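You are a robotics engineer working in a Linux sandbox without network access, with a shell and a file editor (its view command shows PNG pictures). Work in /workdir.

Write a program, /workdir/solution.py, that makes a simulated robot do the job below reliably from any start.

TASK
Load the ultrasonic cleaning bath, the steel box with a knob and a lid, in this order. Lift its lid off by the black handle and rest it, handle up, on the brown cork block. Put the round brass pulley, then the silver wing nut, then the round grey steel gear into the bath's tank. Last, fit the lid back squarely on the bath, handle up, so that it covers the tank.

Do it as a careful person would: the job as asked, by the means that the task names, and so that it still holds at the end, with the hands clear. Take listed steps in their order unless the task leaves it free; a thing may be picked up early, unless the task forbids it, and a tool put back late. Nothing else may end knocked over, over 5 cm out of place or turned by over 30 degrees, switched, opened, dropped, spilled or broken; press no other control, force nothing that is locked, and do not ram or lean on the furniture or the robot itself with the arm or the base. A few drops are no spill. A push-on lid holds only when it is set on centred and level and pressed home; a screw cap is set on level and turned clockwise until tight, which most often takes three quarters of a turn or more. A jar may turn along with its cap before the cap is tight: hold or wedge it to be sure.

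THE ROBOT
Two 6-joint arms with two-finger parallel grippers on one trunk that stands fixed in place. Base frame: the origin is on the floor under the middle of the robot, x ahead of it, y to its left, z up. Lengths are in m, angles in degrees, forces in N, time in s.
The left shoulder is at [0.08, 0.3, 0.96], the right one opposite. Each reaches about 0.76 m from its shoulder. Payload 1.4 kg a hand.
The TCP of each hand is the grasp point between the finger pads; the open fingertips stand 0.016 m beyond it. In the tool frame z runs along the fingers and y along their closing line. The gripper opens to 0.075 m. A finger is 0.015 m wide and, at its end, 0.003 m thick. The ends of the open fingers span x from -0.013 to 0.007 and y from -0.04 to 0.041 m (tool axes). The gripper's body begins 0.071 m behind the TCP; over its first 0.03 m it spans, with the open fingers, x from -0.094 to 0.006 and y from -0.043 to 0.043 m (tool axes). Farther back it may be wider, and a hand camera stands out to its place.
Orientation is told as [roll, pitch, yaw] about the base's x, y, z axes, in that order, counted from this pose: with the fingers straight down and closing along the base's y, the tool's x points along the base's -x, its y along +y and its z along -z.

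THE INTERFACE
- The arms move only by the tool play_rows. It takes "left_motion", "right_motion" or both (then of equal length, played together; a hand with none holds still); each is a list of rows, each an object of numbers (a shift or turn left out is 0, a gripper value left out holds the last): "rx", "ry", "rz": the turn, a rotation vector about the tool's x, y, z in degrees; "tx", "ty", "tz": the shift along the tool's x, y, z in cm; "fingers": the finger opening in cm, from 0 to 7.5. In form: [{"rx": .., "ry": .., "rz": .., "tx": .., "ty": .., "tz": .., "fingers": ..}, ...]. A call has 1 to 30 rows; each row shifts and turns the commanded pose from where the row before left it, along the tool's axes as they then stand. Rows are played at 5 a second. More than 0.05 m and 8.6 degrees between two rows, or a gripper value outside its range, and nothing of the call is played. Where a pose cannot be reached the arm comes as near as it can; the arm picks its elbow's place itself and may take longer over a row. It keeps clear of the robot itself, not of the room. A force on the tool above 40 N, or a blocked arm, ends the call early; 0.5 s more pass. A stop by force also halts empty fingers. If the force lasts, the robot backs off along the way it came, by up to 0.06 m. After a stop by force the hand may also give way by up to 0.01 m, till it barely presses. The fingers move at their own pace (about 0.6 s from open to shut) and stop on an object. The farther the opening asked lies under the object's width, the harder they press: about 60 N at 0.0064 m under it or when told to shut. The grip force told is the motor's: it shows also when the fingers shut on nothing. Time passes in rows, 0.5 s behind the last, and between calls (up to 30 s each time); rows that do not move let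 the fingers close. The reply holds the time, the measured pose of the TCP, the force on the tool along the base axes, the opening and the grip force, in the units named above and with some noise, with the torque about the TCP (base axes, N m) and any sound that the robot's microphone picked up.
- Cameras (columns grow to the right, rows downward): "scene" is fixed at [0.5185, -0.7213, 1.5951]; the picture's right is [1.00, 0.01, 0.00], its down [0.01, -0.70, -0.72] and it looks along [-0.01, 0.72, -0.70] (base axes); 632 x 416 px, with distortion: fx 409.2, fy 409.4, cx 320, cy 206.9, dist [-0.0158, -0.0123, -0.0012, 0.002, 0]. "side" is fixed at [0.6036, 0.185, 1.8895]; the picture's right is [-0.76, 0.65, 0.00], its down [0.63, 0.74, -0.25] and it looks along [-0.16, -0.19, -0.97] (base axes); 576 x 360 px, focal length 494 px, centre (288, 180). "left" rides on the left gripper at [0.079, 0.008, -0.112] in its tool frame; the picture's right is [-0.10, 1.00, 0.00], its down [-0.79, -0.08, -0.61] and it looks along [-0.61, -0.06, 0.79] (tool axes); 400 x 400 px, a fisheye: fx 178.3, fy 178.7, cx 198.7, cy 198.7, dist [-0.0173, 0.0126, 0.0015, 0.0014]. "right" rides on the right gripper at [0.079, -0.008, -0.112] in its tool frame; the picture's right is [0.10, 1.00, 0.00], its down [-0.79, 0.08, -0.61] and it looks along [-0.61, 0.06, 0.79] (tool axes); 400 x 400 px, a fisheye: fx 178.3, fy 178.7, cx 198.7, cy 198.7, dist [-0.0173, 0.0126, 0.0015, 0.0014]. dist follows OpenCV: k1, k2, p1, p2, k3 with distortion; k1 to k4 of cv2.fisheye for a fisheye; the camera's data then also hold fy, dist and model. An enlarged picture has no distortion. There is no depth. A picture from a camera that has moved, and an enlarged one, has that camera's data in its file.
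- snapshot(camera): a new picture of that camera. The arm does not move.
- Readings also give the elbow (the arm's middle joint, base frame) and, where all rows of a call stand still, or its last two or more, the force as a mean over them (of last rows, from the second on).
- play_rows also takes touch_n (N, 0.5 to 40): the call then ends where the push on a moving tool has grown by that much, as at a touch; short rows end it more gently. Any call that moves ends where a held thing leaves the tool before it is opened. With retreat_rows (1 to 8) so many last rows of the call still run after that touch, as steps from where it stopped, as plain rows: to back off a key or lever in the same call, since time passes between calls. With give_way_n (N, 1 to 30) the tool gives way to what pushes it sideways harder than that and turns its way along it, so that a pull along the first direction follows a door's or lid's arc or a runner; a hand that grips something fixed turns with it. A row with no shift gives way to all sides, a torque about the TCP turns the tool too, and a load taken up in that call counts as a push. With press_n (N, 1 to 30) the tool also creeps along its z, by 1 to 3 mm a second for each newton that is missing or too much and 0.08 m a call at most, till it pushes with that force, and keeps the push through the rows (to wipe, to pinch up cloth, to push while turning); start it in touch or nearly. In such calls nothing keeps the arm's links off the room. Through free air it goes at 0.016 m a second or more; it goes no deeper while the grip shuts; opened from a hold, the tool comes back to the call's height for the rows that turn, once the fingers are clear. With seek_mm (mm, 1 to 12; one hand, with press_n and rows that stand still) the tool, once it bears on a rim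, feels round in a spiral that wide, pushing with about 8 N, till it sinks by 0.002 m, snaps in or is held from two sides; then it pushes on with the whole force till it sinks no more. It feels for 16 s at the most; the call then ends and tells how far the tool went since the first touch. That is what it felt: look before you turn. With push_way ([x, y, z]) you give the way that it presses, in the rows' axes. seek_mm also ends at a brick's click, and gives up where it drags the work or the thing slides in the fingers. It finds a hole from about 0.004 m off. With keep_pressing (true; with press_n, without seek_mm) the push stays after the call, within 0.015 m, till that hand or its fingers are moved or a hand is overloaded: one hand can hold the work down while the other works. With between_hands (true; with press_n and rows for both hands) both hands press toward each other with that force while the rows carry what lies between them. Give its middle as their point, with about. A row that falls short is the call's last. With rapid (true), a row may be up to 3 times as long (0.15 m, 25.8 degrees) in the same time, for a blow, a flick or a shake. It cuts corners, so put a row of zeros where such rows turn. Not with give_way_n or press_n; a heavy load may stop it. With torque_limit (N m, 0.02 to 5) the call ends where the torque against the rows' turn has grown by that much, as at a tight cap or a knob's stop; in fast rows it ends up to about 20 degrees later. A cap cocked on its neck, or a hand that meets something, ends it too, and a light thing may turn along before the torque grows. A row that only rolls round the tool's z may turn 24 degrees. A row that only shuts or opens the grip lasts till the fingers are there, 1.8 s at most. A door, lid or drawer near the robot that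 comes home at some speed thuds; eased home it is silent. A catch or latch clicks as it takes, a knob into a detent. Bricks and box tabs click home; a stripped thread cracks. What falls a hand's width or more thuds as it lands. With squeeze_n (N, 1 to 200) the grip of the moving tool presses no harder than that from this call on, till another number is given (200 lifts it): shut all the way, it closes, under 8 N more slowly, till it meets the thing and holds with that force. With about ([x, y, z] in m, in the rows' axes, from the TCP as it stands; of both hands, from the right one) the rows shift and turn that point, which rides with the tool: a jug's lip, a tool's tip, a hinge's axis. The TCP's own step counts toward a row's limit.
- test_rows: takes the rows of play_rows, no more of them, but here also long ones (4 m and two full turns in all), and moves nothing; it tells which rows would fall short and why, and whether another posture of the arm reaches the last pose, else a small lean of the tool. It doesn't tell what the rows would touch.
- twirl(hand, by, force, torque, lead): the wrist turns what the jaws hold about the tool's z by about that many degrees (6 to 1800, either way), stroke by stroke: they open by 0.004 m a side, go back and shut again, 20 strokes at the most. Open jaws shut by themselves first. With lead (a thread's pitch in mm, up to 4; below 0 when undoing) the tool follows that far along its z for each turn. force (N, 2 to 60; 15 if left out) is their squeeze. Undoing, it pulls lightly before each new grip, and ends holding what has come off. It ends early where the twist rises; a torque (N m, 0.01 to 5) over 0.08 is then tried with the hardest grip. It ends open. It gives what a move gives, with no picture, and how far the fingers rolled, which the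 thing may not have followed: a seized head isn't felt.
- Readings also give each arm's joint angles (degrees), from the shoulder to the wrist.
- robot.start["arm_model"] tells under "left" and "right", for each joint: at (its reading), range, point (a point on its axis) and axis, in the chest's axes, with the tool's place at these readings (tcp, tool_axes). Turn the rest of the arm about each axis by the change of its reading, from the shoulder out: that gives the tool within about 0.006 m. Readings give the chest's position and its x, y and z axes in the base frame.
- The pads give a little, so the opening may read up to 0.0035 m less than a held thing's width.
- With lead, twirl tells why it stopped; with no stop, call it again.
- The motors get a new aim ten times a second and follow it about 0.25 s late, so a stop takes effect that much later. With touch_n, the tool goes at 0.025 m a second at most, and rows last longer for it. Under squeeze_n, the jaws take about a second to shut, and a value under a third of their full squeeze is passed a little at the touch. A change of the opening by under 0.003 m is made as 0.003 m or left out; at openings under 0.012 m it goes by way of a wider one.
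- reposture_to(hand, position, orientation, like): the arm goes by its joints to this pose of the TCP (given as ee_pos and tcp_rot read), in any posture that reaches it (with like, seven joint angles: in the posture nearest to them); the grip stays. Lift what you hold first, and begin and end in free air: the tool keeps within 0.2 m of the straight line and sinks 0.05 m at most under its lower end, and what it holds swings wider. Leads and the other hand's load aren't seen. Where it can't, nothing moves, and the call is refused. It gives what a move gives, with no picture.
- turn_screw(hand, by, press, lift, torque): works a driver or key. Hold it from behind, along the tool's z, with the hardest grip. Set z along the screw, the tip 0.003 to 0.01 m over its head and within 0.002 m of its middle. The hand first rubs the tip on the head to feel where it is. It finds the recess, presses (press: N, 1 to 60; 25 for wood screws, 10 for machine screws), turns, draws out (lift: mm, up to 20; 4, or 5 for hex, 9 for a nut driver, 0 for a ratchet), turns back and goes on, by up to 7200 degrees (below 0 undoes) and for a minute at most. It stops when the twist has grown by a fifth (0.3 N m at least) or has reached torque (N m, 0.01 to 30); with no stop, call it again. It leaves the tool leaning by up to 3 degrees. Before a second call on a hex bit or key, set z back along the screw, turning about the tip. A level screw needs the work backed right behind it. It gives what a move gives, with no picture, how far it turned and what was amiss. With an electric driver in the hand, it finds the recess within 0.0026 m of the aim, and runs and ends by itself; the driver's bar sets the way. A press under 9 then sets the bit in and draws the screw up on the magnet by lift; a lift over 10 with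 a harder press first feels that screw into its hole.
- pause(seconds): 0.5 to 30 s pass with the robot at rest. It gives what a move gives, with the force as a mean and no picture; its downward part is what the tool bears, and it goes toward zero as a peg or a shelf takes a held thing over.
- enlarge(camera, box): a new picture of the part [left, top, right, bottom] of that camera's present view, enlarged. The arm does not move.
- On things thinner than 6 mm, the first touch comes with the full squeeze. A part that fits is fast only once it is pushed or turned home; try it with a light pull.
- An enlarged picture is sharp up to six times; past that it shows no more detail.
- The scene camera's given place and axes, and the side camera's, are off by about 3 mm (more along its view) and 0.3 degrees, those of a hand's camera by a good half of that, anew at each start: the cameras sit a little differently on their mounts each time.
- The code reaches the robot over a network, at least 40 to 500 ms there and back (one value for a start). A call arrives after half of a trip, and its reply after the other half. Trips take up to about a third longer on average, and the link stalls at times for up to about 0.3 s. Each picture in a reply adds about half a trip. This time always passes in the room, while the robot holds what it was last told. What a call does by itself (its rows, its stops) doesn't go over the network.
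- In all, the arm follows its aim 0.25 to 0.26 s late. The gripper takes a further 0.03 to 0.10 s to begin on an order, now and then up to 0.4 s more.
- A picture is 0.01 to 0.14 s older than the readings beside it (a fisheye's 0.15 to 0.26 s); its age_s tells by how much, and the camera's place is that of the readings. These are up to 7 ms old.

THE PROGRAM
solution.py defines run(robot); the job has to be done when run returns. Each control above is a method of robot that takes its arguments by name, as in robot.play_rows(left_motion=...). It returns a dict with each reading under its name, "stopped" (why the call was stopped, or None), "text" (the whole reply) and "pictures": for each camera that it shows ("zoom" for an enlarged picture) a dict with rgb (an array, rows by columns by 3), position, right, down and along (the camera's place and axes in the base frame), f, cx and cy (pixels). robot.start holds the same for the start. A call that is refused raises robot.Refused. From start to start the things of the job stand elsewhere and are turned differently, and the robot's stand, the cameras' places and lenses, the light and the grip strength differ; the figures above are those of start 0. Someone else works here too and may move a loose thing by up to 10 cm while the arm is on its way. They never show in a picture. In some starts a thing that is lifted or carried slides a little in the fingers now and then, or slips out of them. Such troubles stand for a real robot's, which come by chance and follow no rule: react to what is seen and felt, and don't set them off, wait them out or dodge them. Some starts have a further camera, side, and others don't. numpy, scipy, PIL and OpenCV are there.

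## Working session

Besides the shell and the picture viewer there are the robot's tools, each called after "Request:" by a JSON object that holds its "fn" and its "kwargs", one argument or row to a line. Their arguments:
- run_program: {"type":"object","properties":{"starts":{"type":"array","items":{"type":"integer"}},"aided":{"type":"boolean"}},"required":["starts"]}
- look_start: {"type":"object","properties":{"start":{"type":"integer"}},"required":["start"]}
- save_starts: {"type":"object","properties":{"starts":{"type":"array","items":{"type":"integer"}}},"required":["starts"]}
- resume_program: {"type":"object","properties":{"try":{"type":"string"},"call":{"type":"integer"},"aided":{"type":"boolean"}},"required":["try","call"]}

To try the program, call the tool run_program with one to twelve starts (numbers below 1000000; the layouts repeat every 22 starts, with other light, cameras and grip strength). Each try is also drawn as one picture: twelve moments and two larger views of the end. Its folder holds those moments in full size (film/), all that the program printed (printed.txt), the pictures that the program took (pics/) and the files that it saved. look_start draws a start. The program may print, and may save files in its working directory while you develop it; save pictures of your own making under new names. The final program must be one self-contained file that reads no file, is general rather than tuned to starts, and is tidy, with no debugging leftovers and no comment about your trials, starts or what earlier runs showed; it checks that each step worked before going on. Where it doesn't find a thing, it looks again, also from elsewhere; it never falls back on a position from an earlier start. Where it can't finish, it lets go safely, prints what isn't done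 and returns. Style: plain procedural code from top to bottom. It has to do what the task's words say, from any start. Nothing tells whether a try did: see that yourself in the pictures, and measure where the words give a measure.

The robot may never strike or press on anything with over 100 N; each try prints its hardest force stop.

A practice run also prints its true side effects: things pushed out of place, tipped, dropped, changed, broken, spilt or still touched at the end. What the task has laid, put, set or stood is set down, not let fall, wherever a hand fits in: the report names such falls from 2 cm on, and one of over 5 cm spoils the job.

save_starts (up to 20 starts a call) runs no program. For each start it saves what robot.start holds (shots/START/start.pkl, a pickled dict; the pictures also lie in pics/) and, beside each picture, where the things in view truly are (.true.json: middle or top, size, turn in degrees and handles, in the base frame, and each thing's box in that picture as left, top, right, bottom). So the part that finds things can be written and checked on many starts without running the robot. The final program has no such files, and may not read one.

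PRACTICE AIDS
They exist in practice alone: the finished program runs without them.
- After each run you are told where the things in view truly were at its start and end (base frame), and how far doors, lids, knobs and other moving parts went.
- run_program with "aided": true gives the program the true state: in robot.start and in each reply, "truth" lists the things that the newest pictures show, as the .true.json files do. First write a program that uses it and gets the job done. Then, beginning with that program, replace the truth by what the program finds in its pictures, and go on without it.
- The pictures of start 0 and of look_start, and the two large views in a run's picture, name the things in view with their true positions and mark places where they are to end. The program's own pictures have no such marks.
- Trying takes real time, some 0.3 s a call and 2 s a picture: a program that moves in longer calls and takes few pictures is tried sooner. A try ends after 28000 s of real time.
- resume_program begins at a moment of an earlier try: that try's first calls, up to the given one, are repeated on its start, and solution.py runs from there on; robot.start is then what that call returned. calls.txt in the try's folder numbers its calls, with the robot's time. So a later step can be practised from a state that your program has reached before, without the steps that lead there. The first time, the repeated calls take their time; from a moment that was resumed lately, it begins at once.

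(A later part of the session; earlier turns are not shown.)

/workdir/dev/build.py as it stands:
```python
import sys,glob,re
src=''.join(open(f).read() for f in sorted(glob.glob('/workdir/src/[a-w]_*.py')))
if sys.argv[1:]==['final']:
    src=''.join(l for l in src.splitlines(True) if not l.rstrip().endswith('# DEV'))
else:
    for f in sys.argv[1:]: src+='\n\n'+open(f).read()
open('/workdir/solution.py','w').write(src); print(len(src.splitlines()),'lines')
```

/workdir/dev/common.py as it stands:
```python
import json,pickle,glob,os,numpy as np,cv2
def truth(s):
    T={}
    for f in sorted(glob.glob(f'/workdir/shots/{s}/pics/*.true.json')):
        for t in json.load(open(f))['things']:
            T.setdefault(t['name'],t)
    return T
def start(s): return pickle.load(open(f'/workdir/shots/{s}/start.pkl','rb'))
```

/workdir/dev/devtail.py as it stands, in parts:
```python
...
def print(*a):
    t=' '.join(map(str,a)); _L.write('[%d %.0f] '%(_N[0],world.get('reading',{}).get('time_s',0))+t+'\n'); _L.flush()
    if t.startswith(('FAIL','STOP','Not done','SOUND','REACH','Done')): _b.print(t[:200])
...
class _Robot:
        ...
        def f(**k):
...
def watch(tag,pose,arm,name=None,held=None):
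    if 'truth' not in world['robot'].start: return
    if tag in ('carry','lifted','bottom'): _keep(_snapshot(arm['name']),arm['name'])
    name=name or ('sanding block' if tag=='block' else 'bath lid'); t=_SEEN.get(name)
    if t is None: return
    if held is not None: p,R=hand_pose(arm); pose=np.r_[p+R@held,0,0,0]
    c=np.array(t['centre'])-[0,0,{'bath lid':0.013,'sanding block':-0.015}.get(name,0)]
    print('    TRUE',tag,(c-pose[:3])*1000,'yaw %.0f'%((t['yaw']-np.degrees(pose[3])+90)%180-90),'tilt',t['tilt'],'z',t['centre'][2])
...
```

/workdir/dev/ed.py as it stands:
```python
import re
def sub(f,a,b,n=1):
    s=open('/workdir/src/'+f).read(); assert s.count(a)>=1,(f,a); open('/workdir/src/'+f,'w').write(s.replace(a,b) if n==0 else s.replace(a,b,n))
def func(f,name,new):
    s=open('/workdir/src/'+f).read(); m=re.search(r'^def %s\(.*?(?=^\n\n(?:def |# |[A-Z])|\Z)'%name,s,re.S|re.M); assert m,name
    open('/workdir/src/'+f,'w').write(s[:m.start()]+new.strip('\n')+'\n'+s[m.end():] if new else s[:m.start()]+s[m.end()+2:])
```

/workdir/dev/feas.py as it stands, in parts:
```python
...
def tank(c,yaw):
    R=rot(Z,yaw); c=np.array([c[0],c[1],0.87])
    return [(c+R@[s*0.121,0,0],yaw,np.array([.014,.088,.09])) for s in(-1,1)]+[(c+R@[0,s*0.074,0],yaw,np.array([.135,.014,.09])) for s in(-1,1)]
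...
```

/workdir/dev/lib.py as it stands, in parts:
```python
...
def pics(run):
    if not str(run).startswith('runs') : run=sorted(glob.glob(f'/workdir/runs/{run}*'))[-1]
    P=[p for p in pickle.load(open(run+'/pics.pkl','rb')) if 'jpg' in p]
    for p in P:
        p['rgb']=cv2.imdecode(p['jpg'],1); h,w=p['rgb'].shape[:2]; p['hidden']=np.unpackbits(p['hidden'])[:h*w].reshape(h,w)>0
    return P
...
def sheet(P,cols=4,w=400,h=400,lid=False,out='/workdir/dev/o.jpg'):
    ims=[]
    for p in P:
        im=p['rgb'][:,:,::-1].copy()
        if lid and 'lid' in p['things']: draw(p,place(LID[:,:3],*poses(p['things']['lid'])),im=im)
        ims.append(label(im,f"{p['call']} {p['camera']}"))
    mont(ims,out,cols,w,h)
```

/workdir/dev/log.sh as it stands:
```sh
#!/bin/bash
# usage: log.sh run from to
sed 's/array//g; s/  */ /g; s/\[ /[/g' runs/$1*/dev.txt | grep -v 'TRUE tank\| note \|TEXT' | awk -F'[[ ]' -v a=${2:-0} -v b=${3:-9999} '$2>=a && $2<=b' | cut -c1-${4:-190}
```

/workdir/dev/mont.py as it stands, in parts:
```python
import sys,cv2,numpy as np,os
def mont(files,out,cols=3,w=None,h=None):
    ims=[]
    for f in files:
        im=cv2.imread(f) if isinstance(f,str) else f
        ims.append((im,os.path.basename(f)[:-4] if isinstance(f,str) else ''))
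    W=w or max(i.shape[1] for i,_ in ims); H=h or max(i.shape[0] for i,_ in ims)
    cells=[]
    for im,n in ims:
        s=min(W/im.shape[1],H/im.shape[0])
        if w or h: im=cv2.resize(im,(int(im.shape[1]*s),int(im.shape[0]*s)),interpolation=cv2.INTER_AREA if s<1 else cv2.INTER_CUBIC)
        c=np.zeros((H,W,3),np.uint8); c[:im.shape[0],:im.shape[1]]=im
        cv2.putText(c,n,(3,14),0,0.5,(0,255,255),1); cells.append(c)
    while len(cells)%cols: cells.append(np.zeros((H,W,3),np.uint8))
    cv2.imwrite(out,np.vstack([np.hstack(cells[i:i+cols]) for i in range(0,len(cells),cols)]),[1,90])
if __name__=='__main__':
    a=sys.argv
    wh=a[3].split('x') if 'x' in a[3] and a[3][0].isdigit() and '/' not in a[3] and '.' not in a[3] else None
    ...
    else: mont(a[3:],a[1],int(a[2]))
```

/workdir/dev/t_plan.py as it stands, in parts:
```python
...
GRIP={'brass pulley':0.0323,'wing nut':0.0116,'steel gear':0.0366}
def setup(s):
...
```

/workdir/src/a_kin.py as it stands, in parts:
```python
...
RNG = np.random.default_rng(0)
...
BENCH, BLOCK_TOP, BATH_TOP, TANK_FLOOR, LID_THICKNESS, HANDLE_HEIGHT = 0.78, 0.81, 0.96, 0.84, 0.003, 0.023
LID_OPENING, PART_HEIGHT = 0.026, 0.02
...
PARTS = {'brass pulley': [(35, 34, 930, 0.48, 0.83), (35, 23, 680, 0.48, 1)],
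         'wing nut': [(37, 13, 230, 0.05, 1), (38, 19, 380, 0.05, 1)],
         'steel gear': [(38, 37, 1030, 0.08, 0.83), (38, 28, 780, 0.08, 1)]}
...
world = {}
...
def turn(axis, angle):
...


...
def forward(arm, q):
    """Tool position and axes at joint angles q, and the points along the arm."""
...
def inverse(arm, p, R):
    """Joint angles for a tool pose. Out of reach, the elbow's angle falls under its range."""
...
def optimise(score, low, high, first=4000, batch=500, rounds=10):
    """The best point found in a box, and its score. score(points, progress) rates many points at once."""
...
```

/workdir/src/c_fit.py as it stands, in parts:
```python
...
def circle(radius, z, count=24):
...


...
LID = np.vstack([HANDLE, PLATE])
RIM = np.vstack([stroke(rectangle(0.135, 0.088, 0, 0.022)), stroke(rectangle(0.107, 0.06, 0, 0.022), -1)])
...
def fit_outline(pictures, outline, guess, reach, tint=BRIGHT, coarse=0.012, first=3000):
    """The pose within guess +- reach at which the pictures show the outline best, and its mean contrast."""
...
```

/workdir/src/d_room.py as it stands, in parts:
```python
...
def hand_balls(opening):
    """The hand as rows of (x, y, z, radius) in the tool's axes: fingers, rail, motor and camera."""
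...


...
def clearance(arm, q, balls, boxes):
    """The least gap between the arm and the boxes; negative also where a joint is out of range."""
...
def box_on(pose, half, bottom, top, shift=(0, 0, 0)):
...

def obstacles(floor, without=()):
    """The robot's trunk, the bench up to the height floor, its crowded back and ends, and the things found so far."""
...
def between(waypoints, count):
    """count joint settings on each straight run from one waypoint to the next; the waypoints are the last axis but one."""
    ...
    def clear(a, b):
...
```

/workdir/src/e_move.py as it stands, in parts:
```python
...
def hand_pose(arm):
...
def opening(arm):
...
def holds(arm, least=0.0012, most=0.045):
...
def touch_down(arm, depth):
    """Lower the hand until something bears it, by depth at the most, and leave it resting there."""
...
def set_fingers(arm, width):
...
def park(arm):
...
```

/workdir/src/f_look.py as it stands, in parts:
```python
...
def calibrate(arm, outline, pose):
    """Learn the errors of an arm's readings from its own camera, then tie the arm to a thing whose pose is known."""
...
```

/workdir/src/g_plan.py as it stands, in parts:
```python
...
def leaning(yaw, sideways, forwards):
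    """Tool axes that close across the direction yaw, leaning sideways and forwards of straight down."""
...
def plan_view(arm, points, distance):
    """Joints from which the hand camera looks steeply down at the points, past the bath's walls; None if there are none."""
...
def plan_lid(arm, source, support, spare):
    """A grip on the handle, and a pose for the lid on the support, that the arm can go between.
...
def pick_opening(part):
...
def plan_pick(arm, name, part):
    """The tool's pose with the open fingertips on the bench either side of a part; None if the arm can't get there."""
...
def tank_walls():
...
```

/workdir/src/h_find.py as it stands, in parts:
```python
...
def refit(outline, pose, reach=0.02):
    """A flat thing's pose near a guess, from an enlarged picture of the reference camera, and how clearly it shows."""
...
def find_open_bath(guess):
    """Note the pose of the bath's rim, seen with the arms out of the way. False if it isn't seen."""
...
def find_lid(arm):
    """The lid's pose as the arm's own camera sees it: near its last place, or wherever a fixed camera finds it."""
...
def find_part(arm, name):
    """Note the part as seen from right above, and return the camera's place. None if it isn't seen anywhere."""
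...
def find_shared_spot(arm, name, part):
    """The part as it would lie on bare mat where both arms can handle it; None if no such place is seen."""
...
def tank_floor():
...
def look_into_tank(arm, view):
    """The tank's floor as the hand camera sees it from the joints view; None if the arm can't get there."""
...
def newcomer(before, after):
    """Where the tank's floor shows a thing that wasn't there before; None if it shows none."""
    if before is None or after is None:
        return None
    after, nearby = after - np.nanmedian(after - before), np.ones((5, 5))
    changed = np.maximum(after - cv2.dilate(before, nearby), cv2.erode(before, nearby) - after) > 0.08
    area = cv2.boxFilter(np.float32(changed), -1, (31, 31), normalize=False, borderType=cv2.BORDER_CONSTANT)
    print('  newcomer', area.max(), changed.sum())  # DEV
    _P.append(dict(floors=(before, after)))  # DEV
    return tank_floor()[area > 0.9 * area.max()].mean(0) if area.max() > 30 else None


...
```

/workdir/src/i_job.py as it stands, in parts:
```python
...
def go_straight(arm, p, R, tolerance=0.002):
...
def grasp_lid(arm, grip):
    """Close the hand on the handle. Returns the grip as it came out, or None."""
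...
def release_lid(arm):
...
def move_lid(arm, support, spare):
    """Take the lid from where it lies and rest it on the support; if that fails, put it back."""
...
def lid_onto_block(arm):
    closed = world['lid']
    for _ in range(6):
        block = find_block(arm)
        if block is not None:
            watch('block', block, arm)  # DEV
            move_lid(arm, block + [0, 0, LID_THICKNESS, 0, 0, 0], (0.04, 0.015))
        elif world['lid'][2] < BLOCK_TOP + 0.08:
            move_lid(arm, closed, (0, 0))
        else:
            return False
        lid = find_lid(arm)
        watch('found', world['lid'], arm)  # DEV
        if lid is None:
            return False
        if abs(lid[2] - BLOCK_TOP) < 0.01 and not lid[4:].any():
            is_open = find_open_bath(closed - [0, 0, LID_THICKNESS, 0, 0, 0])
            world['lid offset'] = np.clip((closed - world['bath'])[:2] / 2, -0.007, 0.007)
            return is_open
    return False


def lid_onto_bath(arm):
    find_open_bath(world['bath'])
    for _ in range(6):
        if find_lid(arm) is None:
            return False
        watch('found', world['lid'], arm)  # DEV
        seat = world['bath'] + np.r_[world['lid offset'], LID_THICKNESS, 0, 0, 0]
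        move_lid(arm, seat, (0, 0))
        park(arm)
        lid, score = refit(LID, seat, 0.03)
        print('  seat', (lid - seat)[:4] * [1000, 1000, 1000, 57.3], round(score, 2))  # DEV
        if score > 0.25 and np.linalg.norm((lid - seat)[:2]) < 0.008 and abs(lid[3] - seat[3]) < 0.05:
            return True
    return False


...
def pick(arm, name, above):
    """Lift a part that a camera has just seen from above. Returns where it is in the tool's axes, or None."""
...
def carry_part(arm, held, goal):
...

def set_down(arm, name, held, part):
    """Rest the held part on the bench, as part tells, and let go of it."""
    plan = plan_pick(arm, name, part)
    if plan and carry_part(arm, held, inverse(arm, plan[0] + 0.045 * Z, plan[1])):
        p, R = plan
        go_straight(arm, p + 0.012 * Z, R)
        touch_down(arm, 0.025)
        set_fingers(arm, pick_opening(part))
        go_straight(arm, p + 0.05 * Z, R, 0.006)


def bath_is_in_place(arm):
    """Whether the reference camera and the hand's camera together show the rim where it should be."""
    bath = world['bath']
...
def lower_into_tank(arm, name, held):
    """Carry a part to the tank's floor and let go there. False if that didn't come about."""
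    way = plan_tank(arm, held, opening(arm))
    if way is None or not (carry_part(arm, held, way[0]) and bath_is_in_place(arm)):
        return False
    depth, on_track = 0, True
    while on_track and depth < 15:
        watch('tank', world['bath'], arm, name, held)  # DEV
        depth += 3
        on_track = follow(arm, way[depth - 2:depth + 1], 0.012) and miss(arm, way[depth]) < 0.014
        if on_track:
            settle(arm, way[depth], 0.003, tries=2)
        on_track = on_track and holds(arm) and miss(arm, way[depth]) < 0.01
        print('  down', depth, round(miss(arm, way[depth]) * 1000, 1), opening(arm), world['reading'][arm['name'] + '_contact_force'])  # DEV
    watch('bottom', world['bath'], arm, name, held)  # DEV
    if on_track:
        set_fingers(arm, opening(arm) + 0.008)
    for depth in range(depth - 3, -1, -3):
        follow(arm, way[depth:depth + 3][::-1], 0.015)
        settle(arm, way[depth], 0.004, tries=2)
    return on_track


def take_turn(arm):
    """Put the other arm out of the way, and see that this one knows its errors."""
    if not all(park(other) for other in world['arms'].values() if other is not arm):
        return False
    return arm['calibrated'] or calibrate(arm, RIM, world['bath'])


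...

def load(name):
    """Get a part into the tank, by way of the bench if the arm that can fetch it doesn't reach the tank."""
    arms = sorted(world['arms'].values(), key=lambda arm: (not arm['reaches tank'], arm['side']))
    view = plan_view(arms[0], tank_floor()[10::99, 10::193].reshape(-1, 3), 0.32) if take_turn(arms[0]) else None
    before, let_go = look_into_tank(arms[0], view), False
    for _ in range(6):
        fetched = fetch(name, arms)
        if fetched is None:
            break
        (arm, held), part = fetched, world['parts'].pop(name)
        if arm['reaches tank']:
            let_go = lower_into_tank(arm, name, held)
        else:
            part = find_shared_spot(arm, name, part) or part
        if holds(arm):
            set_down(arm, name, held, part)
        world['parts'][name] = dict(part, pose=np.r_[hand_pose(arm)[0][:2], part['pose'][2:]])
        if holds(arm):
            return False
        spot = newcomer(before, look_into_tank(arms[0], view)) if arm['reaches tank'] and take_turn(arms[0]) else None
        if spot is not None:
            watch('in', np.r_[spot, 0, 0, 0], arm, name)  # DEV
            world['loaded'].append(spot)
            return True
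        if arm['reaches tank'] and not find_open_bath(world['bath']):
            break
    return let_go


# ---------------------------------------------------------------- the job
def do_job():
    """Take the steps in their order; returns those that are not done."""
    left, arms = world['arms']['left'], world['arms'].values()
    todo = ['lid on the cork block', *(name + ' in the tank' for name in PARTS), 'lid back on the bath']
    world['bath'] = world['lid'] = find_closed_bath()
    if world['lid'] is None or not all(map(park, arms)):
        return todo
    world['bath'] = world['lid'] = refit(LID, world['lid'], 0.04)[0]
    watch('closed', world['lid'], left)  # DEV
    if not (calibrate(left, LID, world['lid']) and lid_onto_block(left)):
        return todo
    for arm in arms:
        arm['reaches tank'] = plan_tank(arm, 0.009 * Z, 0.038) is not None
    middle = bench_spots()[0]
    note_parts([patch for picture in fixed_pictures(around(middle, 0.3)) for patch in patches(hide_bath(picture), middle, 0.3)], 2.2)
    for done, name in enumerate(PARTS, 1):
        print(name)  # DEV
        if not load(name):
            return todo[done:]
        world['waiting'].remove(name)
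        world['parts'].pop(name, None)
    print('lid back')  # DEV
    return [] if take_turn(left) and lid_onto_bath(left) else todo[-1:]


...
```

```bash
cd /workdir && grep -a 'TEXT\|TRUE carry' runs/015_start13/dev.txt | tail -6 | cut -c1-900; for r in 015_start11 015_start7 015_start14 015_start5 015_start2 014_start9; do echo $r; dev/log.sh $r | grep 'newcomer\|TRUE in\|seat\|tank plan.*' | grep -v 'plan left' | sed 's/tank plan right \[[^]]*\]/plan/' | cut -c1-100 | tail -n +2| paste - - - | sed 's/\[[0-9]* [0-9]*\] //g' | cut -c1-220; done; python3 - <<'E'
exec(open('dev/lib.py').read())
P=[p for p in pics('015_start13') if 257<=p['call']<=292]
sheet(P,4,330,330,lid=True)
E
```

```text
[46 110]     TRUE carry [ 0.4 -2.5 -2. ] yaw 1 tilt 2 z 0.836
[267 581] TEXT time_s: 583.7 | left_ee_pos: [0.5676, 0.2819, 0.9355] | left_tcp_rot: [37.8, -39.8, -31.6] | left_contact_force: [0.0, -0.3, 0.6] | left_moment: [0.03, 0.04, -0.01] | left_gripper_width: 0.0 | left_grasp_force: 37.2 | left_joint angles: [10.8, 23.9, 0.0, 100.3, 7.2, 113.2, -17.3] | left_elbow: [0.184, 0.2761, 1.2012] | right_ee_pos: [0.2018, -0.5, 1.0352] | right_tcp_rot: [1.8, -26.9, -55.4] | right_contact_force: [-0.7, 0.5, -0.3] | right_moment: [0.02, -0.04, -0.01] | right_gripper_width: 0.0554 | right_grasp_force: 0.0 | right_joint angles: [-56.0, -19.7, 0.0, 109.5, 63.3, 88.0, -0.5] | right_elbow: [0.0211, -0.2431, 1.209] | left joints allow a turn about the tool's z of: [100.0, -140.0] | chest position: [0.0, 0.0001, 0.96] | chest axes: [[1.0, 0.0, 0.0], [0.0, 1.0, 0.0], [0.0, 0.0, 1.0]] | stopped in row 9 (left hand): the held thing left the tool; the commanded pose
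[269 585]     TRUE carry [   1.5   80.7 -193. ] yaw -8 tilt 13 z 0.815
[291 633]     TRUE carry [ 3.5 -2.  -2. ] yaw 1 tilt 1 z 1.006
[296 645]     TRUE carry [ 4.7 -6.1 -7. ] yaw 3 tilt 4 z 1.001
[300 650]     TRUE carry [ 4.7 -7.1 -5. ] yaw 2 tilt 3 z 0.983
015_start11
newcomer 946.0 1864	TRUE in [-2.3 -2.2 2. ] yaw -70 tilt 0 z 0.85	newcomer 388.0 514
TRUE in [-2.3 -0.4 2. ] yaw -88 tilt 0 z 0.85	newcomer 961.0 1601	TRUE in [-1.1 1.7 1. ] yaw -64 tilt 0 z 0.849
seat [-1.2 -2.2 0. 0.4] 0.31		
015_start7
plan [-8.7 -8. 54.1] [81.7 -15.6 16. ] [45. 30. 12. 10. 10. 10.] [39.2] 0.193	newcomer 815.0 1200	TRUE in [-1.7 -3.8 2. ] yaw -6 tilt 0 z 0.85
plan [270.1 23.7 6.8] [-16.9 28. 15.8] [60. 47. 32. 13. 7. 7.] [54.2] 0.166	newcomer 537.0 953	TRUE in [-1. -6. 2.] yaw -6 tilt 0 z 0.85
plan [-10.6 -1.1 54.7] [78.5 -7.5 15.9] [40. 34. 16. 10. 8. 7.] [39.] 0.195	newcomer 569.0 1357	TRUE in [-4.6 -2.9 8. ] yaw 53 tilt 26 z 0.856
seat [2.3 -0.2 0. 0. ] 0.41		
015_start14
plan [169. -9.3 55.2] [-76.8 17.2 16.1] [56. 31. 14. 11. 10. 10.] [47.1] 0.192	newcomer 786.0 1494	TRUE in [-7.4 1.8 2. ] yaw 51 tilt 0 z 0.85
plan [2.7 27.4 -7. ] [-12.7 30.3 16. ] [69. 48. 26. 11. 6. 8.] [69.1] 0.193	newcomer 480.0 706	TRUE in [-2.1 10.7 2. ] yaw -88 tilt 0 z 0.85
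plan [178. -26.3 5.5] [81.6 27.9 17.8] [70. 45. 20. 10. 6. 6.] [58.5] 0.176	newcomer 959.0 1907	TRUE in [-1.9 12.8 1. ] yaw -11 tilt 0 z 0.849
seat [3.5 -4.3 0. 1. ] 0.37		
015_start5
plan [9.2 3.7 53.6] [81.8 10.3 13.7] [31. 23. 12. 11. 11. 11.] [24.6] 0.195	newcomer 949.0 1535	TRUE in [-0.4 -2.2 2. ] yaw -51 tilt 0 z 0.85
plan [1.3 22.5 4.6] [-75.5 29.4 20. ] [52. 37. 23. 14. 12. 12.] [35.7] 0.143	newcomer 407.0 1045	TRUE in [1. -4.3 2. ] yaw -16 tilt 0 z 0.85
plan [89.9 -18.2 6.6] [-23.7 -33.1 14.1] [76. 50. 31. 17. 7. 7.] [73.5] 0.194	newcomer 949.0 1531	TRUE in [0.9 -1.5 1. ] yaw -48 tilt 0 z 0.849
seat [9.7 -1.2 0. 0.4] 0.43	seat [7.2 -3.2 0. 0.4] 0.41	
015_start2
plan [-0.2 -5.4 4. ] [-75.7 -6.3 10.7] [73. 47. 26. 20. 13. 12.] [58.3] 0.176	newcomer 912.0 1320	TRUE in [5. 0.8 2. ] yaw 48 tilt 0 z 0.85
plan [-0.1 1.7 49.1] [80.6 1.8 15.9] [49. 33. 17. 10. 10. 10.] [46.4] 0.184	newcomer 258.0 636	TRUE in [4.2 -8.6 2. ] yaw 78 tilt 0 z 0.85
plan [2.2 -21.2 -6.4] [-53.4 -25. 16.2] [79. 49. 31. 12. 8. 9.] [77.] 0.195	newcomer 956.0 1495	TRUE in [3.7 -0.3 8. ] yaw 75 tilt 26 z 0.856
seat [1.5 -10.1 0. 1.1] 0.47	seat [4.3 0. 0. 1. ] 0.49	
014_start9
plan [175.2 -6.7 53.3] [-81.5 9.9 12.8] [68. 37. 14. 11. 11. 11.] [63.3] 0.181	newcomer 939.0 1925	TRUE in [-6.4 4.7 2. ] yaw -1 tilt 0 z 0.85
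plan [-1.2 22.7 -6.3] [-13.4 28.4 15.8] [98. 70. 35. 19. 13. 12.] [85.9] 0.195	newcomer 436.0 535	TRUE in [-6.3 5.4 2. ] yaw 83 tilt 0 z 0.85
plan [179.1 -20.6 2.6] [77.9 23.8 14.1] [75. 52. 27. 14. 10. 10.] [62.3] 0.183	newcomer 961.0 1886	TRUE in [-5. 7.4 1. ] yaw -66 tilt 0 z 0.849
seat [3.6 -2.4 0. 0.7] 0.37		
```

View /workdir/dev/o.jpg

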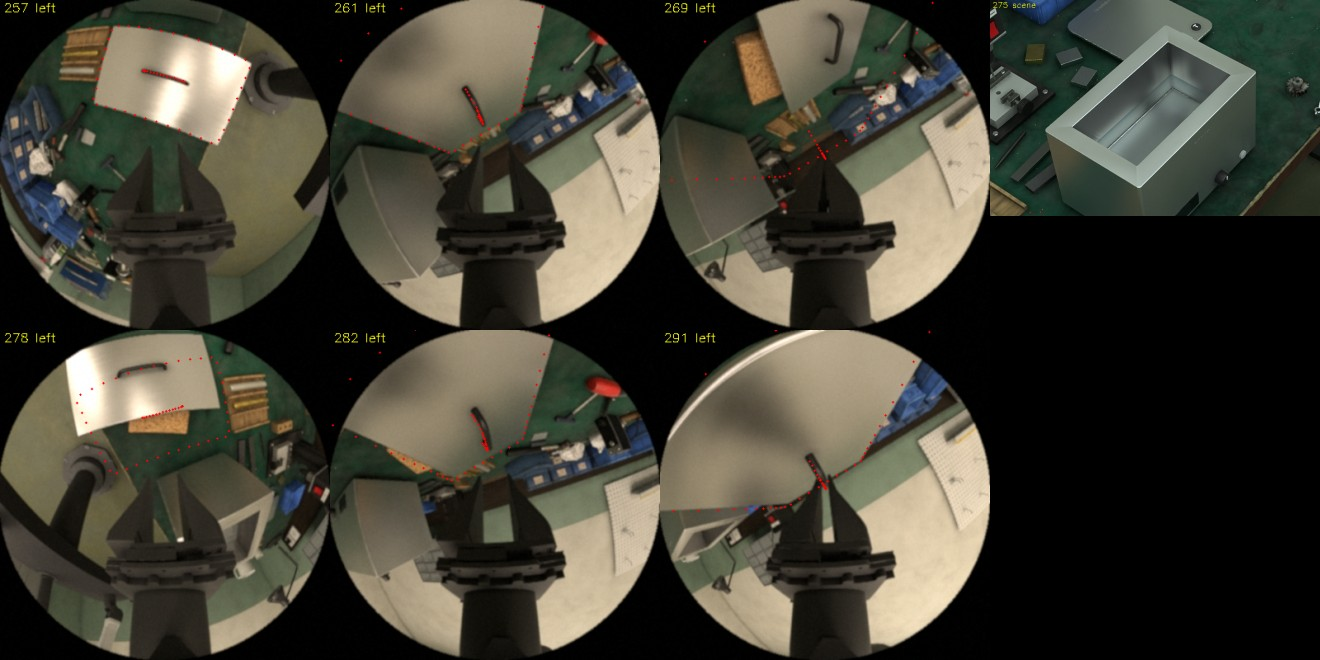

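```bash
cd /workdir && for r in 014_start6 014_start9 015_start11 015_start7 015_start14 015_start5 015_start2; do echo $r; sed -n '/lid back/,$p' runs/$r/dev.txt | sed 's/array//g; s/  */ /g; s/\[ /[/g' | grep 'TRUE found\|near lid\|touch\|seat\|TRUE carry' | sed 's/\[[0-9]* [0-9]*\] //g; s/TRUE //; s/ z 0.*//; s/ z 1.*//; s/\] \[[^]]*,[^]]*\]/]/' | head -7| paste -s | cut -c1-330; done
cat > /tmp/t.py <<'E'
exec(open('/workdir/dev/lib.py').read())
for r in ('014_start6','014_start9','015_start11','015_start7','015_start14','015_start5','015_start2','015_start13'):
    for p in pics(r):
        t=p['truth'].get('bath lid')
        if p['camera']=='left' and t and t['centre'][2]>0.995:
            g=p['things']['lid']; f,s=fit_outline([p],LID,g,[0.015,0.015,0.015,0.12,0.15,0.15],coarse=0.008,first=10000)
            c=np.array(t['centre'])-[0,0,0.013]; y=lambda a:(t['yaw']-np.degrees(a)+90)%180-90
            print(r[4:],p['call'],'pred',(c-g[:3])*1000,'%.0f'%y(g[3]),'fit',(c-f[:3])*1000,'%.0f'%y(f[3]),'tilt',t['tilt'],np.degrees(f[4:]),round(float(s),2))
E
python3 /tmp/t.py
```

```text
014_start6
found [8.5 -1.4 -0. ] yaw 0 tilt 0	near lid [-0.5 2.3 0. 0.8] 0.42 [0.3 1.3] 0.51	carry [5.5 -2.4 -4. ] yaw 0 tilt 0	carry [2.1 -3.2 1. ] yaw 0 tilt 1	carry [2.1 -3.2 1. ] yaw 0 tilt 1	touch True 0.02 [-0.3 0.3 -4. ]	seat [-0.6 -5.3 0. 0.5] 0.42
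014_start9
found [-11.4 5.2 -0. ] yaw 2 tilt 0	near lid [-2.2 3. 0. -1.8] 0.18 [-2.2 3.4] 0.29	carry [-13.4 4.2 4. ] yaw 2 tilt 2	carry [-6. 7.9 0. ] yaw 2 tilt 1	carry [-4. 6.9 3. ] yaw 2 tilt 2	touch True 0.02 [4.3 -2.3 -4.6]	seat [3.6 -2.4 0. 0.7] 0.37
015_start11
found [2. 1.3 -0. ] yaw 1 tilt 0	near lid [3.2 2.6 0. 0.4] 0.32 [-1.8 1.5] 0.45	carry [-0. 0.3 -2. ] yaw 1 tilt 0	carry [0.8 1.3 1. ] yaw 1 tilt 3	carry [-0.2 -3.7 1. ] yaw 0 tilt 1	touch True 0.02 [0.3 0.8 -2.8]	seat [-1.2 -2.2 0. 0.4] 0.31
015_start7
found [2.8 -1.3 -0. ] yaw 0 tilt 0	near lid [-2.1 2.8 0. 0.1] 0.4 [-2.1 2.9] 0.49	carry [1.8 -2.3 0. ] yaw -1 tilt 1	carry [3.9 -3.6 -1. ] yaw -1 tilt 0	carry [2.9 -4.6 -2. ] yaw -1 tilt 1	touch True 0.02 [1.1 -0.2 -3.6]	seat [2.3 -0.2 0. 0. ] 0.41
015_start14
found [4.7 6.8 -0. ] yaw 0 tilt 0	near lid [-0.5 -0.6 0. 1.5] 0.18 [-1.3 4.9] 0.26	carry [2.7 8.8 -2. ] yaw 0 tilt 0	carry [0.9 10.1 0. ] yaw 1 tilt 0	carry [0.9 8.1 1. ] yaw 1 tilt 1	touch True 0.02 [4.5 -3.1 -4.3]	seat [3.5 -4.3 0. 1. ] 0.37
015_start5
found [4.2 0.4 -0. ] yaw 0 tilt 0	near lid [6.7 3. 0. 0.3] 0.33 [1. 3.2] 0.46	carry [4.2 -0.6 0. ] yaw 0 tilt 0	carry [5.8 -2.5 2. ] yaw 1 tilt 1	carry [5.8 -1.5 -2. ] yaw 1 tilt 0	touch True 0.02 [3.5 -1.5 -4.1]	seat [9.7 -1.2 0. 0.4] 0.43
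015_start2
found [5.4 -1.4 -0. ] yaw 0 tilt 0	near lid [-0.8 0.9 0. 0.7] 0.3 [-3.2 1.2] 0.35	carry [2.4 -4.4 -3. ] yaw 0 tilt 1	carry [-0. -7.8 -4. ] yaw 1 tilt 1	carry [-1. -7.8 -7. ] yaw 1 tilt 1	touch True 0.02 [3. -2.4 -4.2]	seat [1.5 -10.1 0. 1.1] 0.47
start6 43 pred [ 2.4 -3.7 -1.3] -0 fit [ -2.2 -18.   12.6] -1 tilt 0 [ 7.8 -0. ] 0.24
start6 46 pred [ 5.  -3.9 -0.7] 0 fit [ 12.4 -18.9  14.3] -1 tilt 1 [7.7 0. ] 0.25
start6 306 pred [ 5.8 -3.3 -1.9] 0 fit [ 4.1 -1.6 -0.4] -1 tilt 0 [-0.5  1.4] 0.29
start6 309 pred [ 1.7 -2.4 -0.5] 0 fit [2.3 0.5 1. ] -1 tilt 1 [-0.1  1.8] 0.29
start9 43 pred [-4.4  8.7 -0.7] 2 fit [-10.   -6.3  12.1] 1 tilt 1 [7.4 7.7] 0.25
start9 45 pred [-12.5   3.2  -1.4] 2 fit [-17.3 -11.6  12.2] 1 tilt 2 [6.3 8.6] 0.25
start9 247 pred [-14.2   4.8   1.2] 2 fit [-12.7  -9.6  16.2] -0 tilt 2 [-6.1  8.5] 0.23
start9 250 pred [-6.   8.4  1.7] 2 fit [-4.9 -6.6 16.7] 1 tilt 1 [-4.9  8.6] 0.24
start11 39 pred [-0.6  0.5 -1.2] 2 fit [ -3.1 -14.5  13.8] 1 tilt 1 [3.9 8.6] 0.19
start11 43 pred [-0.5 -0.1 -6.1] 1 fit [14.4 -1.1  8.9] 1 tilt 2 [8.2 8.6] 0.19
start11 212 pred [ 1.2 -0.  -1.8] 0 fit [15.2  6.7 11.5] 2 tilt 0 [-8.6  2.4] 0.18
start11 215 pred [-0.6 -1.3  0.6] 1 fit [ -4.  -16.   14.8] 2 tilt 3 [7.7 6.4] 0.19
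start7 36 pred [ 2.9 -3.1 -0.3] -0 fit [ -2.8 -15.8  12.2] -5 tilt 0 [-8.5 -4.2] 0.18
start7 39 pred [ 3.4 -3.9  0.3] -0 fit [ 14.3 -14.1  12.9] -5 tilt 0 [-8.6 -3.8] 0.2
start7 234 pred [ 3.4 -3.2 -0.7] -1 fit [ 17.2 -14.2  13. ] -4 tilt 1 [-8.6 -3.7] 0.2
start7 237 pred [ 3.5 -3.1 -0.9] -1 fit [ -2.8 -17.2  11.8] -6 tilt 0 [-8.4 -5.2] 0.17
start14 43 pred [-0.6  8.7 -0.9] -1 fit [ 0.2 -6.  14. ] -1 tilt 0 [-4.5  8.2] 0.26
start14 46 pred [ 2.5  9.5 -2.4] -0 fit [ 6.2 -5.2 12.6] -1 tilt 1 [-3.3  8.6] 0.25
start14 264 pred [ 2.2  8.3 -0.8] 0 fit [ 7.  -6.3 14. ] -1 tilt 0 [-4.6  8.6] 0.25
start14 267 pred [0.6 9.2 0.2] 1 fit [-2.3 -5.4 14.3] 2 tilt 0 [7.1 8.4] 0.26
start5 37 pred [ 2.5 -3.2 -0.6] 0 fit [12.1 -6.  -3.2] 1 tilt 1 [0.1 0.9] 0.21
start5 40 pred [ 1.8 -1.9 -1.9] 0 fit [16.8  0.9 12.1] 1 tilt 0 [-8.6  1.6] 0.22
start5 249 pred [ 4.  -0.7 -1.2] 0 fit [18.4  1.  13.8] 2 tilt 0 [-5.4  8.4] 0.23
start5 251 pred [ 5.8 -0.4 -0.1] 1 fit [20.7 -3.  14.9] 4 tilt 1 [3.1 8.6] 0.22
start5 277 pred [ 3.4 -0.8 -1.6] 1 fit [13.8  1.  13.4] 2 tilt 0 [-7.6  6.5] 0.22
start5 279 pred [ 3.3 -2.3 -1.9] 0 fit [18.3 -4.2 12.3] 4 tilt 0 [2.9 8.6] 0.23
start2 38 pred [ 1.3 -3.7 -1.8] 1 fit [  0.3 -18.7  13.2] 1 tilt 0 [ 4.  -8.6] 0.23
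start2 42 pred [ 1.7 -6.1  1.1] 0 fit [ 16.7 -10.5  16.1] 3 tilt 1 [-8.  -8.6] 0.22
start2 237 pred [ 3.8 -4.8 -1.8] -0 fit [18.5 -9.8 13.2] 2 tilt 1 [-5.4 -8.6] 0.24
start2 244 pred [ 0.9 -6.9 -3.9] 1 fit [ -1.3 -21.4  10.8] 2 tilt 1 [ 3.4 -8.6] 0.23
start2 275 pred [ 0.6  0.5 -1.1] 1 fit [ 0.9 -9.2 13.6] 2 tilt 1 [ 3.1 -8.6] 0.25
start2 277 pred [ 0.3  0.1 -1.5] 0 fit [ -0.3 -14.3  12.9] 1 tilt 0 [ 4.4 -8.6] 0.24
start13 39 pred [ 4.7 -4.3 -4.6] 1 fit [  4.3 -19.3  10.4] 1 tilt 3 [-4.8  8.5] 0.23
start13 43 pred [ 2.4 -3.9 -2.5] 1 fit [16.5 -9.  12.5] 1 tilt 2 [5.1 8.6] 0.23
start13 291 pred [ 4.6 -2.  -3.5] 1 fit [19.6 -9.3 11.5] 1 tilt 1 [4.4 8.4] 0.23
start13 296 pred [ 5.8 -4.6 -7.1] 3 fit [  6.3 -19.1   7.6] 2 tilt 4 [-8.6  5.3] 0.23
```

```bash
cd /workdir && python3 - <<'E'
exec(open('dev/ed.py').read())
func('g_plan.py','plan_tank','''
def plan_tank(arm, held, width):
    """Joint waypoints that lower a part, held at this point of the tool, from over the bath to the tank's floor, and their rating.

    Where the hand doesn't fit so far in, the way ends a little higher. The waypoints are None if there is no way.
    """
    bath = world['bath']
    balls = np.vstack([hand_balls(width + 0.008), np.c_[circle(0.011, 0, 8) + held, np.full(9, 0.008)]])
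    boxes = (tank_walls() + obstacles(BENCH + 0.025)[2:5]
             + [box_on(np.r_[spot, 0], (0.01, 0.01), BENCH, TANK_FLOOR + 0.008) for spot in world['loaded']])
    whole_bath = [box_on(bath, (0.135, 0.088), BENCH, BATH_TOP)]
    taken = [((spot - bath[:3]) @ turn(Z, bath[3]))[:2] for spot in world['loaded']]

    def way(x, heights):
        """x: yaw, two leans, place and height over the floor at the bottom; then how these six differ at the top."""
        pose = x[:, None, :6] + np.array(heights)[:, None] ** [2, 2, 2, 2, 2, 1] * x[:, None, 6:]
        R = leaning(bath[3] + pose[..., 0], pose[..., 1], pose[..., 2])
        middle = pose[..., 3:] @ turn(Z, bath[3]).T + np.r_[bath[:2], TANK_FLOOR + PART_HEIGHT / 2]
        return inverse(arm, middle - R @ held, R)

    def whole_way(x, count):
        q = way(x, [1, 0.74, 0.5, 0.3, 0.13, 0])
        return np.hstack([q[:, :1], between(q, count)])

    def score(x, q):
        room = clearance(arm, q, balls, boxes)
        crowded = sum(np.maximum(0.045 - np.linalg.norm(x[:, 3:5] - spot, axis=1), 0) for spot in taken)
        return (np.minimum(room.min(-1), 0.012) + 2 * np.minimum(room.min(-1) - 0.007, 0) + 0.1 * np.minimum(room, 0.025).mean(-1)
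                - 0.1 * crowded - 0.1 * x[:, 5] - 0.4 * np.maximum(x[:, 5] - 0.016, 0))

    def score_way(x, _):
        q = whole_way(x, 2)
        return score(x, q) + 2 * np.minimum(clearance(arm, q[:, 0], balls, whole_bath) - 0.018, 0)

    spread = np.array([np.pi / 4, 0.8, 0.3, 0.085, 0.04, 0.016])
    bottoms = [optimise(lambda x, _: score(x, way(np.c_[x, 0 * x], [0])), middle - spread, middle + spread, 3000, 300, 18)
               for middle in itertools.product(np.arange(4) * np.pi / 2, [0], [-0.4, 0.2, 0.8], [0], [0], [0.018])]
    spread, plans = np.array([0.06, 0.06, 0.06, 0.005, 0.005, 0.003, 0.4, 0.6, 0.6, 0.08, 0.08, 0.035]), []
    for bottom, _ in sorted(bottoms, key=lambda found: -found[1])[:4]:
        middle = np.r_[bottom, np.zeros(5), 0.16]
        plans.append(optimise(score_way, middle - spread, middle + spread, 1000, 150, 24))
    best, rating = max(plans, key=lambda plan: plan[1])
    q = whole_way(best[None], 3)[0]
    room = clearance(arm, q, balls, boxes)
    print('  tank plan', arm['name'], np.array([p[1] for p in plans]) * 1000, np.degrees(best[:3]), best[3:6] * 1000, (room[::3] * 1000).round(), room.min().round(4) * 1000, best[11].round(3))  # DEV
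    return q if room.min() > 0.001 and clearance(arm, q[:1], balls, whole_bath)[0] > 0.008 else None, rating
''')
E
cat > dev/t_tank.py <<'E'
import sys
exec(open('/workdir/dev/t_plan.py').read().split("if __name__")[0])
_p=print
for arg in sys.argv[1:]:
    s,an,dx=arg.split(','); setup(int(s)); del world['lid']; out=[]
    def print(*a): out.append(a)
    a=world['arms'][an]; a['base']=a['base']+[float(dx)/1000,0,0]; world['loaded']=[]; row=[]; t=time.time()
    for n in PARTS:
        held=np.array([RNG.uniform(-0.005,0.002),0,RNG.uniform(0.008,0.013)])
        out.clear(); pl,r=plan_tank(a,held,GRIP[n]); cam=0
        if pl is not None: p,R,_=forward(a,pl[-1]); world['loaded'].append(p+R@held)
        row.append('%-36s'%('%s r%3.0f s%2.0f c%2.0f l%3.0f %3.0f x%3.0f'%('ok' if pl is not None else 'NO',r*1000,out[0][4][2],out[0][6],*out[0][3][1:],out[0][4][0])))
    _p('%-13s'%arg,*row,'%.0fs'%((time.time()-t)/3),flush=True)
E
export OMP_NUM_THREADS=1; (python3 dev/t_tank.py 13,right,0 13,right,-10 13,right,-20 13,right,-30 13,left,-20 9,right,-25 5,right,-25 > /tmp/a.txt &  python3 dev/t_tank.py 6,left,-25 7,right,-20 1,right,-25 2,right,-25 19,right,-25 13,right,20 6,right,20 > /tmp/b.txt; wait); cat /tmp/a.txt /tmp/b.txt
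```

```text
13,right,0    ok r  7 s21 c10 l-11  57 x-74        ok r  2 s27 c11 l-14  58 x-76        ok r -2 s35 c 7 l 22  28 x 18        4s
13,right,-10  ok r  4 s24 c 8 l-12  59 x-71        ok r -1 s28 c 8 l-14  59 x-76        ok r -6 s37 c 6 l 24  30 x 18        4s
13,right,-20  ok r -1 s31 c 8 l-11  62 x-69        ok r -5 s26 c 4 l-12  61 x-66        ok r-12 s30 c 3 l-33  17 x 71        4s
13,right,-30  NO r-22 s30 c-0 l 11  39 x 45        ok r -8 s36 c 6 l-11  64 x-64        ok r-14 s37 c 3 l-30  29 x 62        4s
13,left,-20   ok r -6 s26 c 4 l 32  12 x-76        ok r  4 s27 c 9 l 13  60 x 76        ok r -3 s31 c 9 l 12  60 x 75        4s
9,right,-25   ok r  9 s20 c11 l-11  57 x-78        ok r  7 s18 c 7 l 29 -10 x-13        ok r  1 s26 c10 l -8  59 x-79        4s
5,right,-25   ok r 11 s15 c11 l  6  55 x-82        ok r  5 s22 c 8 l 26   9 x 76        ok r  5 s18 c 6 l-24  11 x 13        3s
6,left,-25    ok r 11 s13 c10 l-21  -8 x 14        ok r 12 s14 c12 l-21 -12 x 62        ok r  9 s13 c 9 l 22   2 x-75        4s
7,right,-20   ok r  9 s16 c 9 l-11  56 x-76        ok r  4 s21 c 7 l 30   6 x  8        ok r  2 s27 c 7 l-21  21 x 55        4s
1,right,-25   ok r 11 s16 c11 l -8  55 x-80        ok r  8 s12 c 7 l 25  -9 x-22        ok r  6 s16 c 6 l-25   4 x 81        3s
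2,right,-25   ok r 11 s14 c11 l-14   4 x 72        ok r 10 s14 c10 l -3  51 x-82        ok r  7 s12 c 7 l 17   8 x  6        3s
19,right,-25  ok r  8 s18 c 9 l-12  56 x-79        ok r  5 s18 c 6 l 31  -6 x-13        ok r  1 s25 c10 l-11  57 x-77        4s
13,right,20   ok r 10 s16 c10 l -8  56 x-79        ok r  8 s16 c 8 l 28  -6 x-10        ok r  5 s18 c 6 l-26   8 x 80        4s
6,right,20    NO r-44 s 5 c-10 l  0  65 x 85       NO r-43 s10 c-9 l  2  65 x 74        NO r-44 s 5 c-10 l -2  63 x 72       4s
```

```bash
cd /workdir && python3 - <<'E'
exec(open('dev/ed.py').read())
sub('g_plan.py',"- 0.1 * crowded","- 0.06 * crowded")
func('i_job.py','set_down','''
def set_down(arm, name, held, part):
    """Rest the held part on the bench, as part tells, and let go of it. False if it isn't brought there."""
    plan = plan_pick(arm, name, part)
    if not (plan and carry_part(arm, held, inverse(arm, plan[0] + 0.045 * Z, plan[1]))):
        return False
    p, R = plan
    go_straight(arm, p + 0.012 * Z, R)
    touch_down(arm, 0.025)
    set_fingers(arm, pick_opening(part))
    go_straight(arm, p + 0.05 * Z, R, 0.006)
    return True
''')
sub('i_job.py','''    way = plan_tank(arm, held, opening(arm))
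    if way is None or not (carry_part(arm, held, way[0]) and bath_is_in_place(arm)):
''','''    ways = (plan_tank(arm, held, opening(arm))[0] for _ in range(3))
    way = next((way for way in ways if way is not None), None)
    if way is None or not (carry_part(arm, held, way[0]) and bath_is_in_place(arm)):
''')
func('i_job.py','fetch','''
def arms_for(name):
    """The arms, best first: those that can take the part where it was last seen, then by how well they get into the tank."""
    known = world['parts'].get(name)
    return sorted(world['arms'].values(), key=lambda arm: (known is not None and plan_pick(arm, name, known) is None, -arm['tank rating']))


def fetch(name):
    """Find the part and lift it with the first arm that can. Returns that arm and where it holds the part, or None."""
    for _ in range(6):
        for arm in arms_for(name):
            above = find_part(arm, name) if take_turn(arm) else None
            if above is not None:
                break
        else:
            return None
        held = pick(arm, name, above)
        if held is not None:
            return arm, held
    return None
''')
func('i_job.py','load','''
def load(name):
    """Get a part into the tank, by way of the bench if the arm that can fetch it doesn't reach the tank."""
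    watcher = max(arms_for(name), key=lambda arm: arm['reaches tank'])
    view = plan_view(watcher, tank_floor()[10::99, 10::193].reshape(-1, 3), 0.32) if take_turn(watcher) else None
    before, let_go = look_into_tank(watcher, view), False
    for _ in range(6):
        fetched = fetch(name)
        if fetched is None:
            break
        (arm, held), part = fetched, world['parts'].pop(name)
        if arm['reaches tank']:
            let_go = lower_into_tank(arm, name, held)
        else:
            part = find_shared_spot(arm, name, part) or part
        on_bench = holds(arm) and any(set_down(arm, name, held, part) for _ in range(2))
        if holds(arm):
            return False
        last_place = np.r_[hand_pose(arm)[0][:2], part['pose'][2:]]
        spot = None if on_bench or not take_turn(watcher) else newcomer(before, look_into_tank(watcher, view))
        if spot is not None:
            watch('in', np.r_[spot, 0, 0, 0], arm, name)  # DEV
            world['loaded'].append(spot)
            return True
        world['parts'][name] = dict(part, pose=last_place)
        if on_bench and arm['reaches tank']:
            find_open_bath(world['bath'])
    return let_go
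''')
sub('i_job.py','''        arm['reaches tank'] = plan_tank(arm, 0.009 * Z, 0.038) is not None
''','''        rate_tank_reach(arm)
''')
func('i_job.py','take_turn','''
def rate_tank_reach(arm):
    """Note how well an arm gets into the tank. At a near tie the right arm, on the parts' side, comes first."""
    way, rating = plan_tank(arm, 0.009 * Z, 0.033)
    arm['reaches tank'], arm['tank rating'] = way is not None, rating - 0.002 * arm['side']


def take_turn(arm):
    """Put the other arm out of the way, and see that this one knows its errors."""
    if not all(park(other) for other in world['arms'].values() if other is not arm):
        return False
    if not arm['calibrated'] and calibrate(arm, RIM, world['bath']):
        rate_tank_reach(arm)
    return arm['calibrated']
''')
sub('h_find.py',"if area.max() > 30 else None","if area.max() > 130 else None")
sub('i_job.py',"world['lid offset'] = np.clip((closed - world['bath'])[:2] / 2, -0.007, 0.007)","world['lid offset'] = np.clip(0.75 * (closed - world['bath'])[:2], -0.01, 0.01)")
func('i_job.py','lid_onto_bath','''
def slide_lid(arm, seat):
    """Slide the lid, which lies on the bath, the last millimetres to its seat."""
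    lid = world['lid']
    plan = plan_lid(arm, lid, seat, (0, 0))
    if plan and grasp_lid(arm, plan[0]):
        (p, R), twist = hand_pose(arm), turn(Z, seat[3] - lid[3])
        go_straight(arm, seat[:3] + twist @ (p - lid[:3]), twist @ R, 0.0012)
        world['lid'] = seat
        release_lid(arm)


def lid_onto_bath(arm):
    find_open_bath(world['bath'])
    seat, off = world['bath'] + np.r_[world['lid offset'], LID_THICKNESS, 0, 0, 0], np.inf
    for attempt in range(8):
        if off < 0.02:
            slide_lid(arm, seat)
        elif find_lid(arm) is not None:
            watch('found', world['lid'], arm)  # DEV
            move_lid(arm, seat, (0, 0))
        else:
            return False
        park(arm)
        lid, score = refit(LID, seat, 0.03)
        print('  seat', (lid - seat)[:4] * [1000, 1000, 1000, 57.3], round(score, 2))  # DEV
        off = np.linalg.norm((lid - seat)[:4] * [1, 1, 0, 0.12]) if score > 0.25 else np.inf
        if off < 0.02:
            world['lid'] = lid
        if off < 0.004 + 0.0005 * attempt:
            return True
    return False
''')
E
python3 dev/build.py dev/devtail.py
```

```text
1393 lines
```

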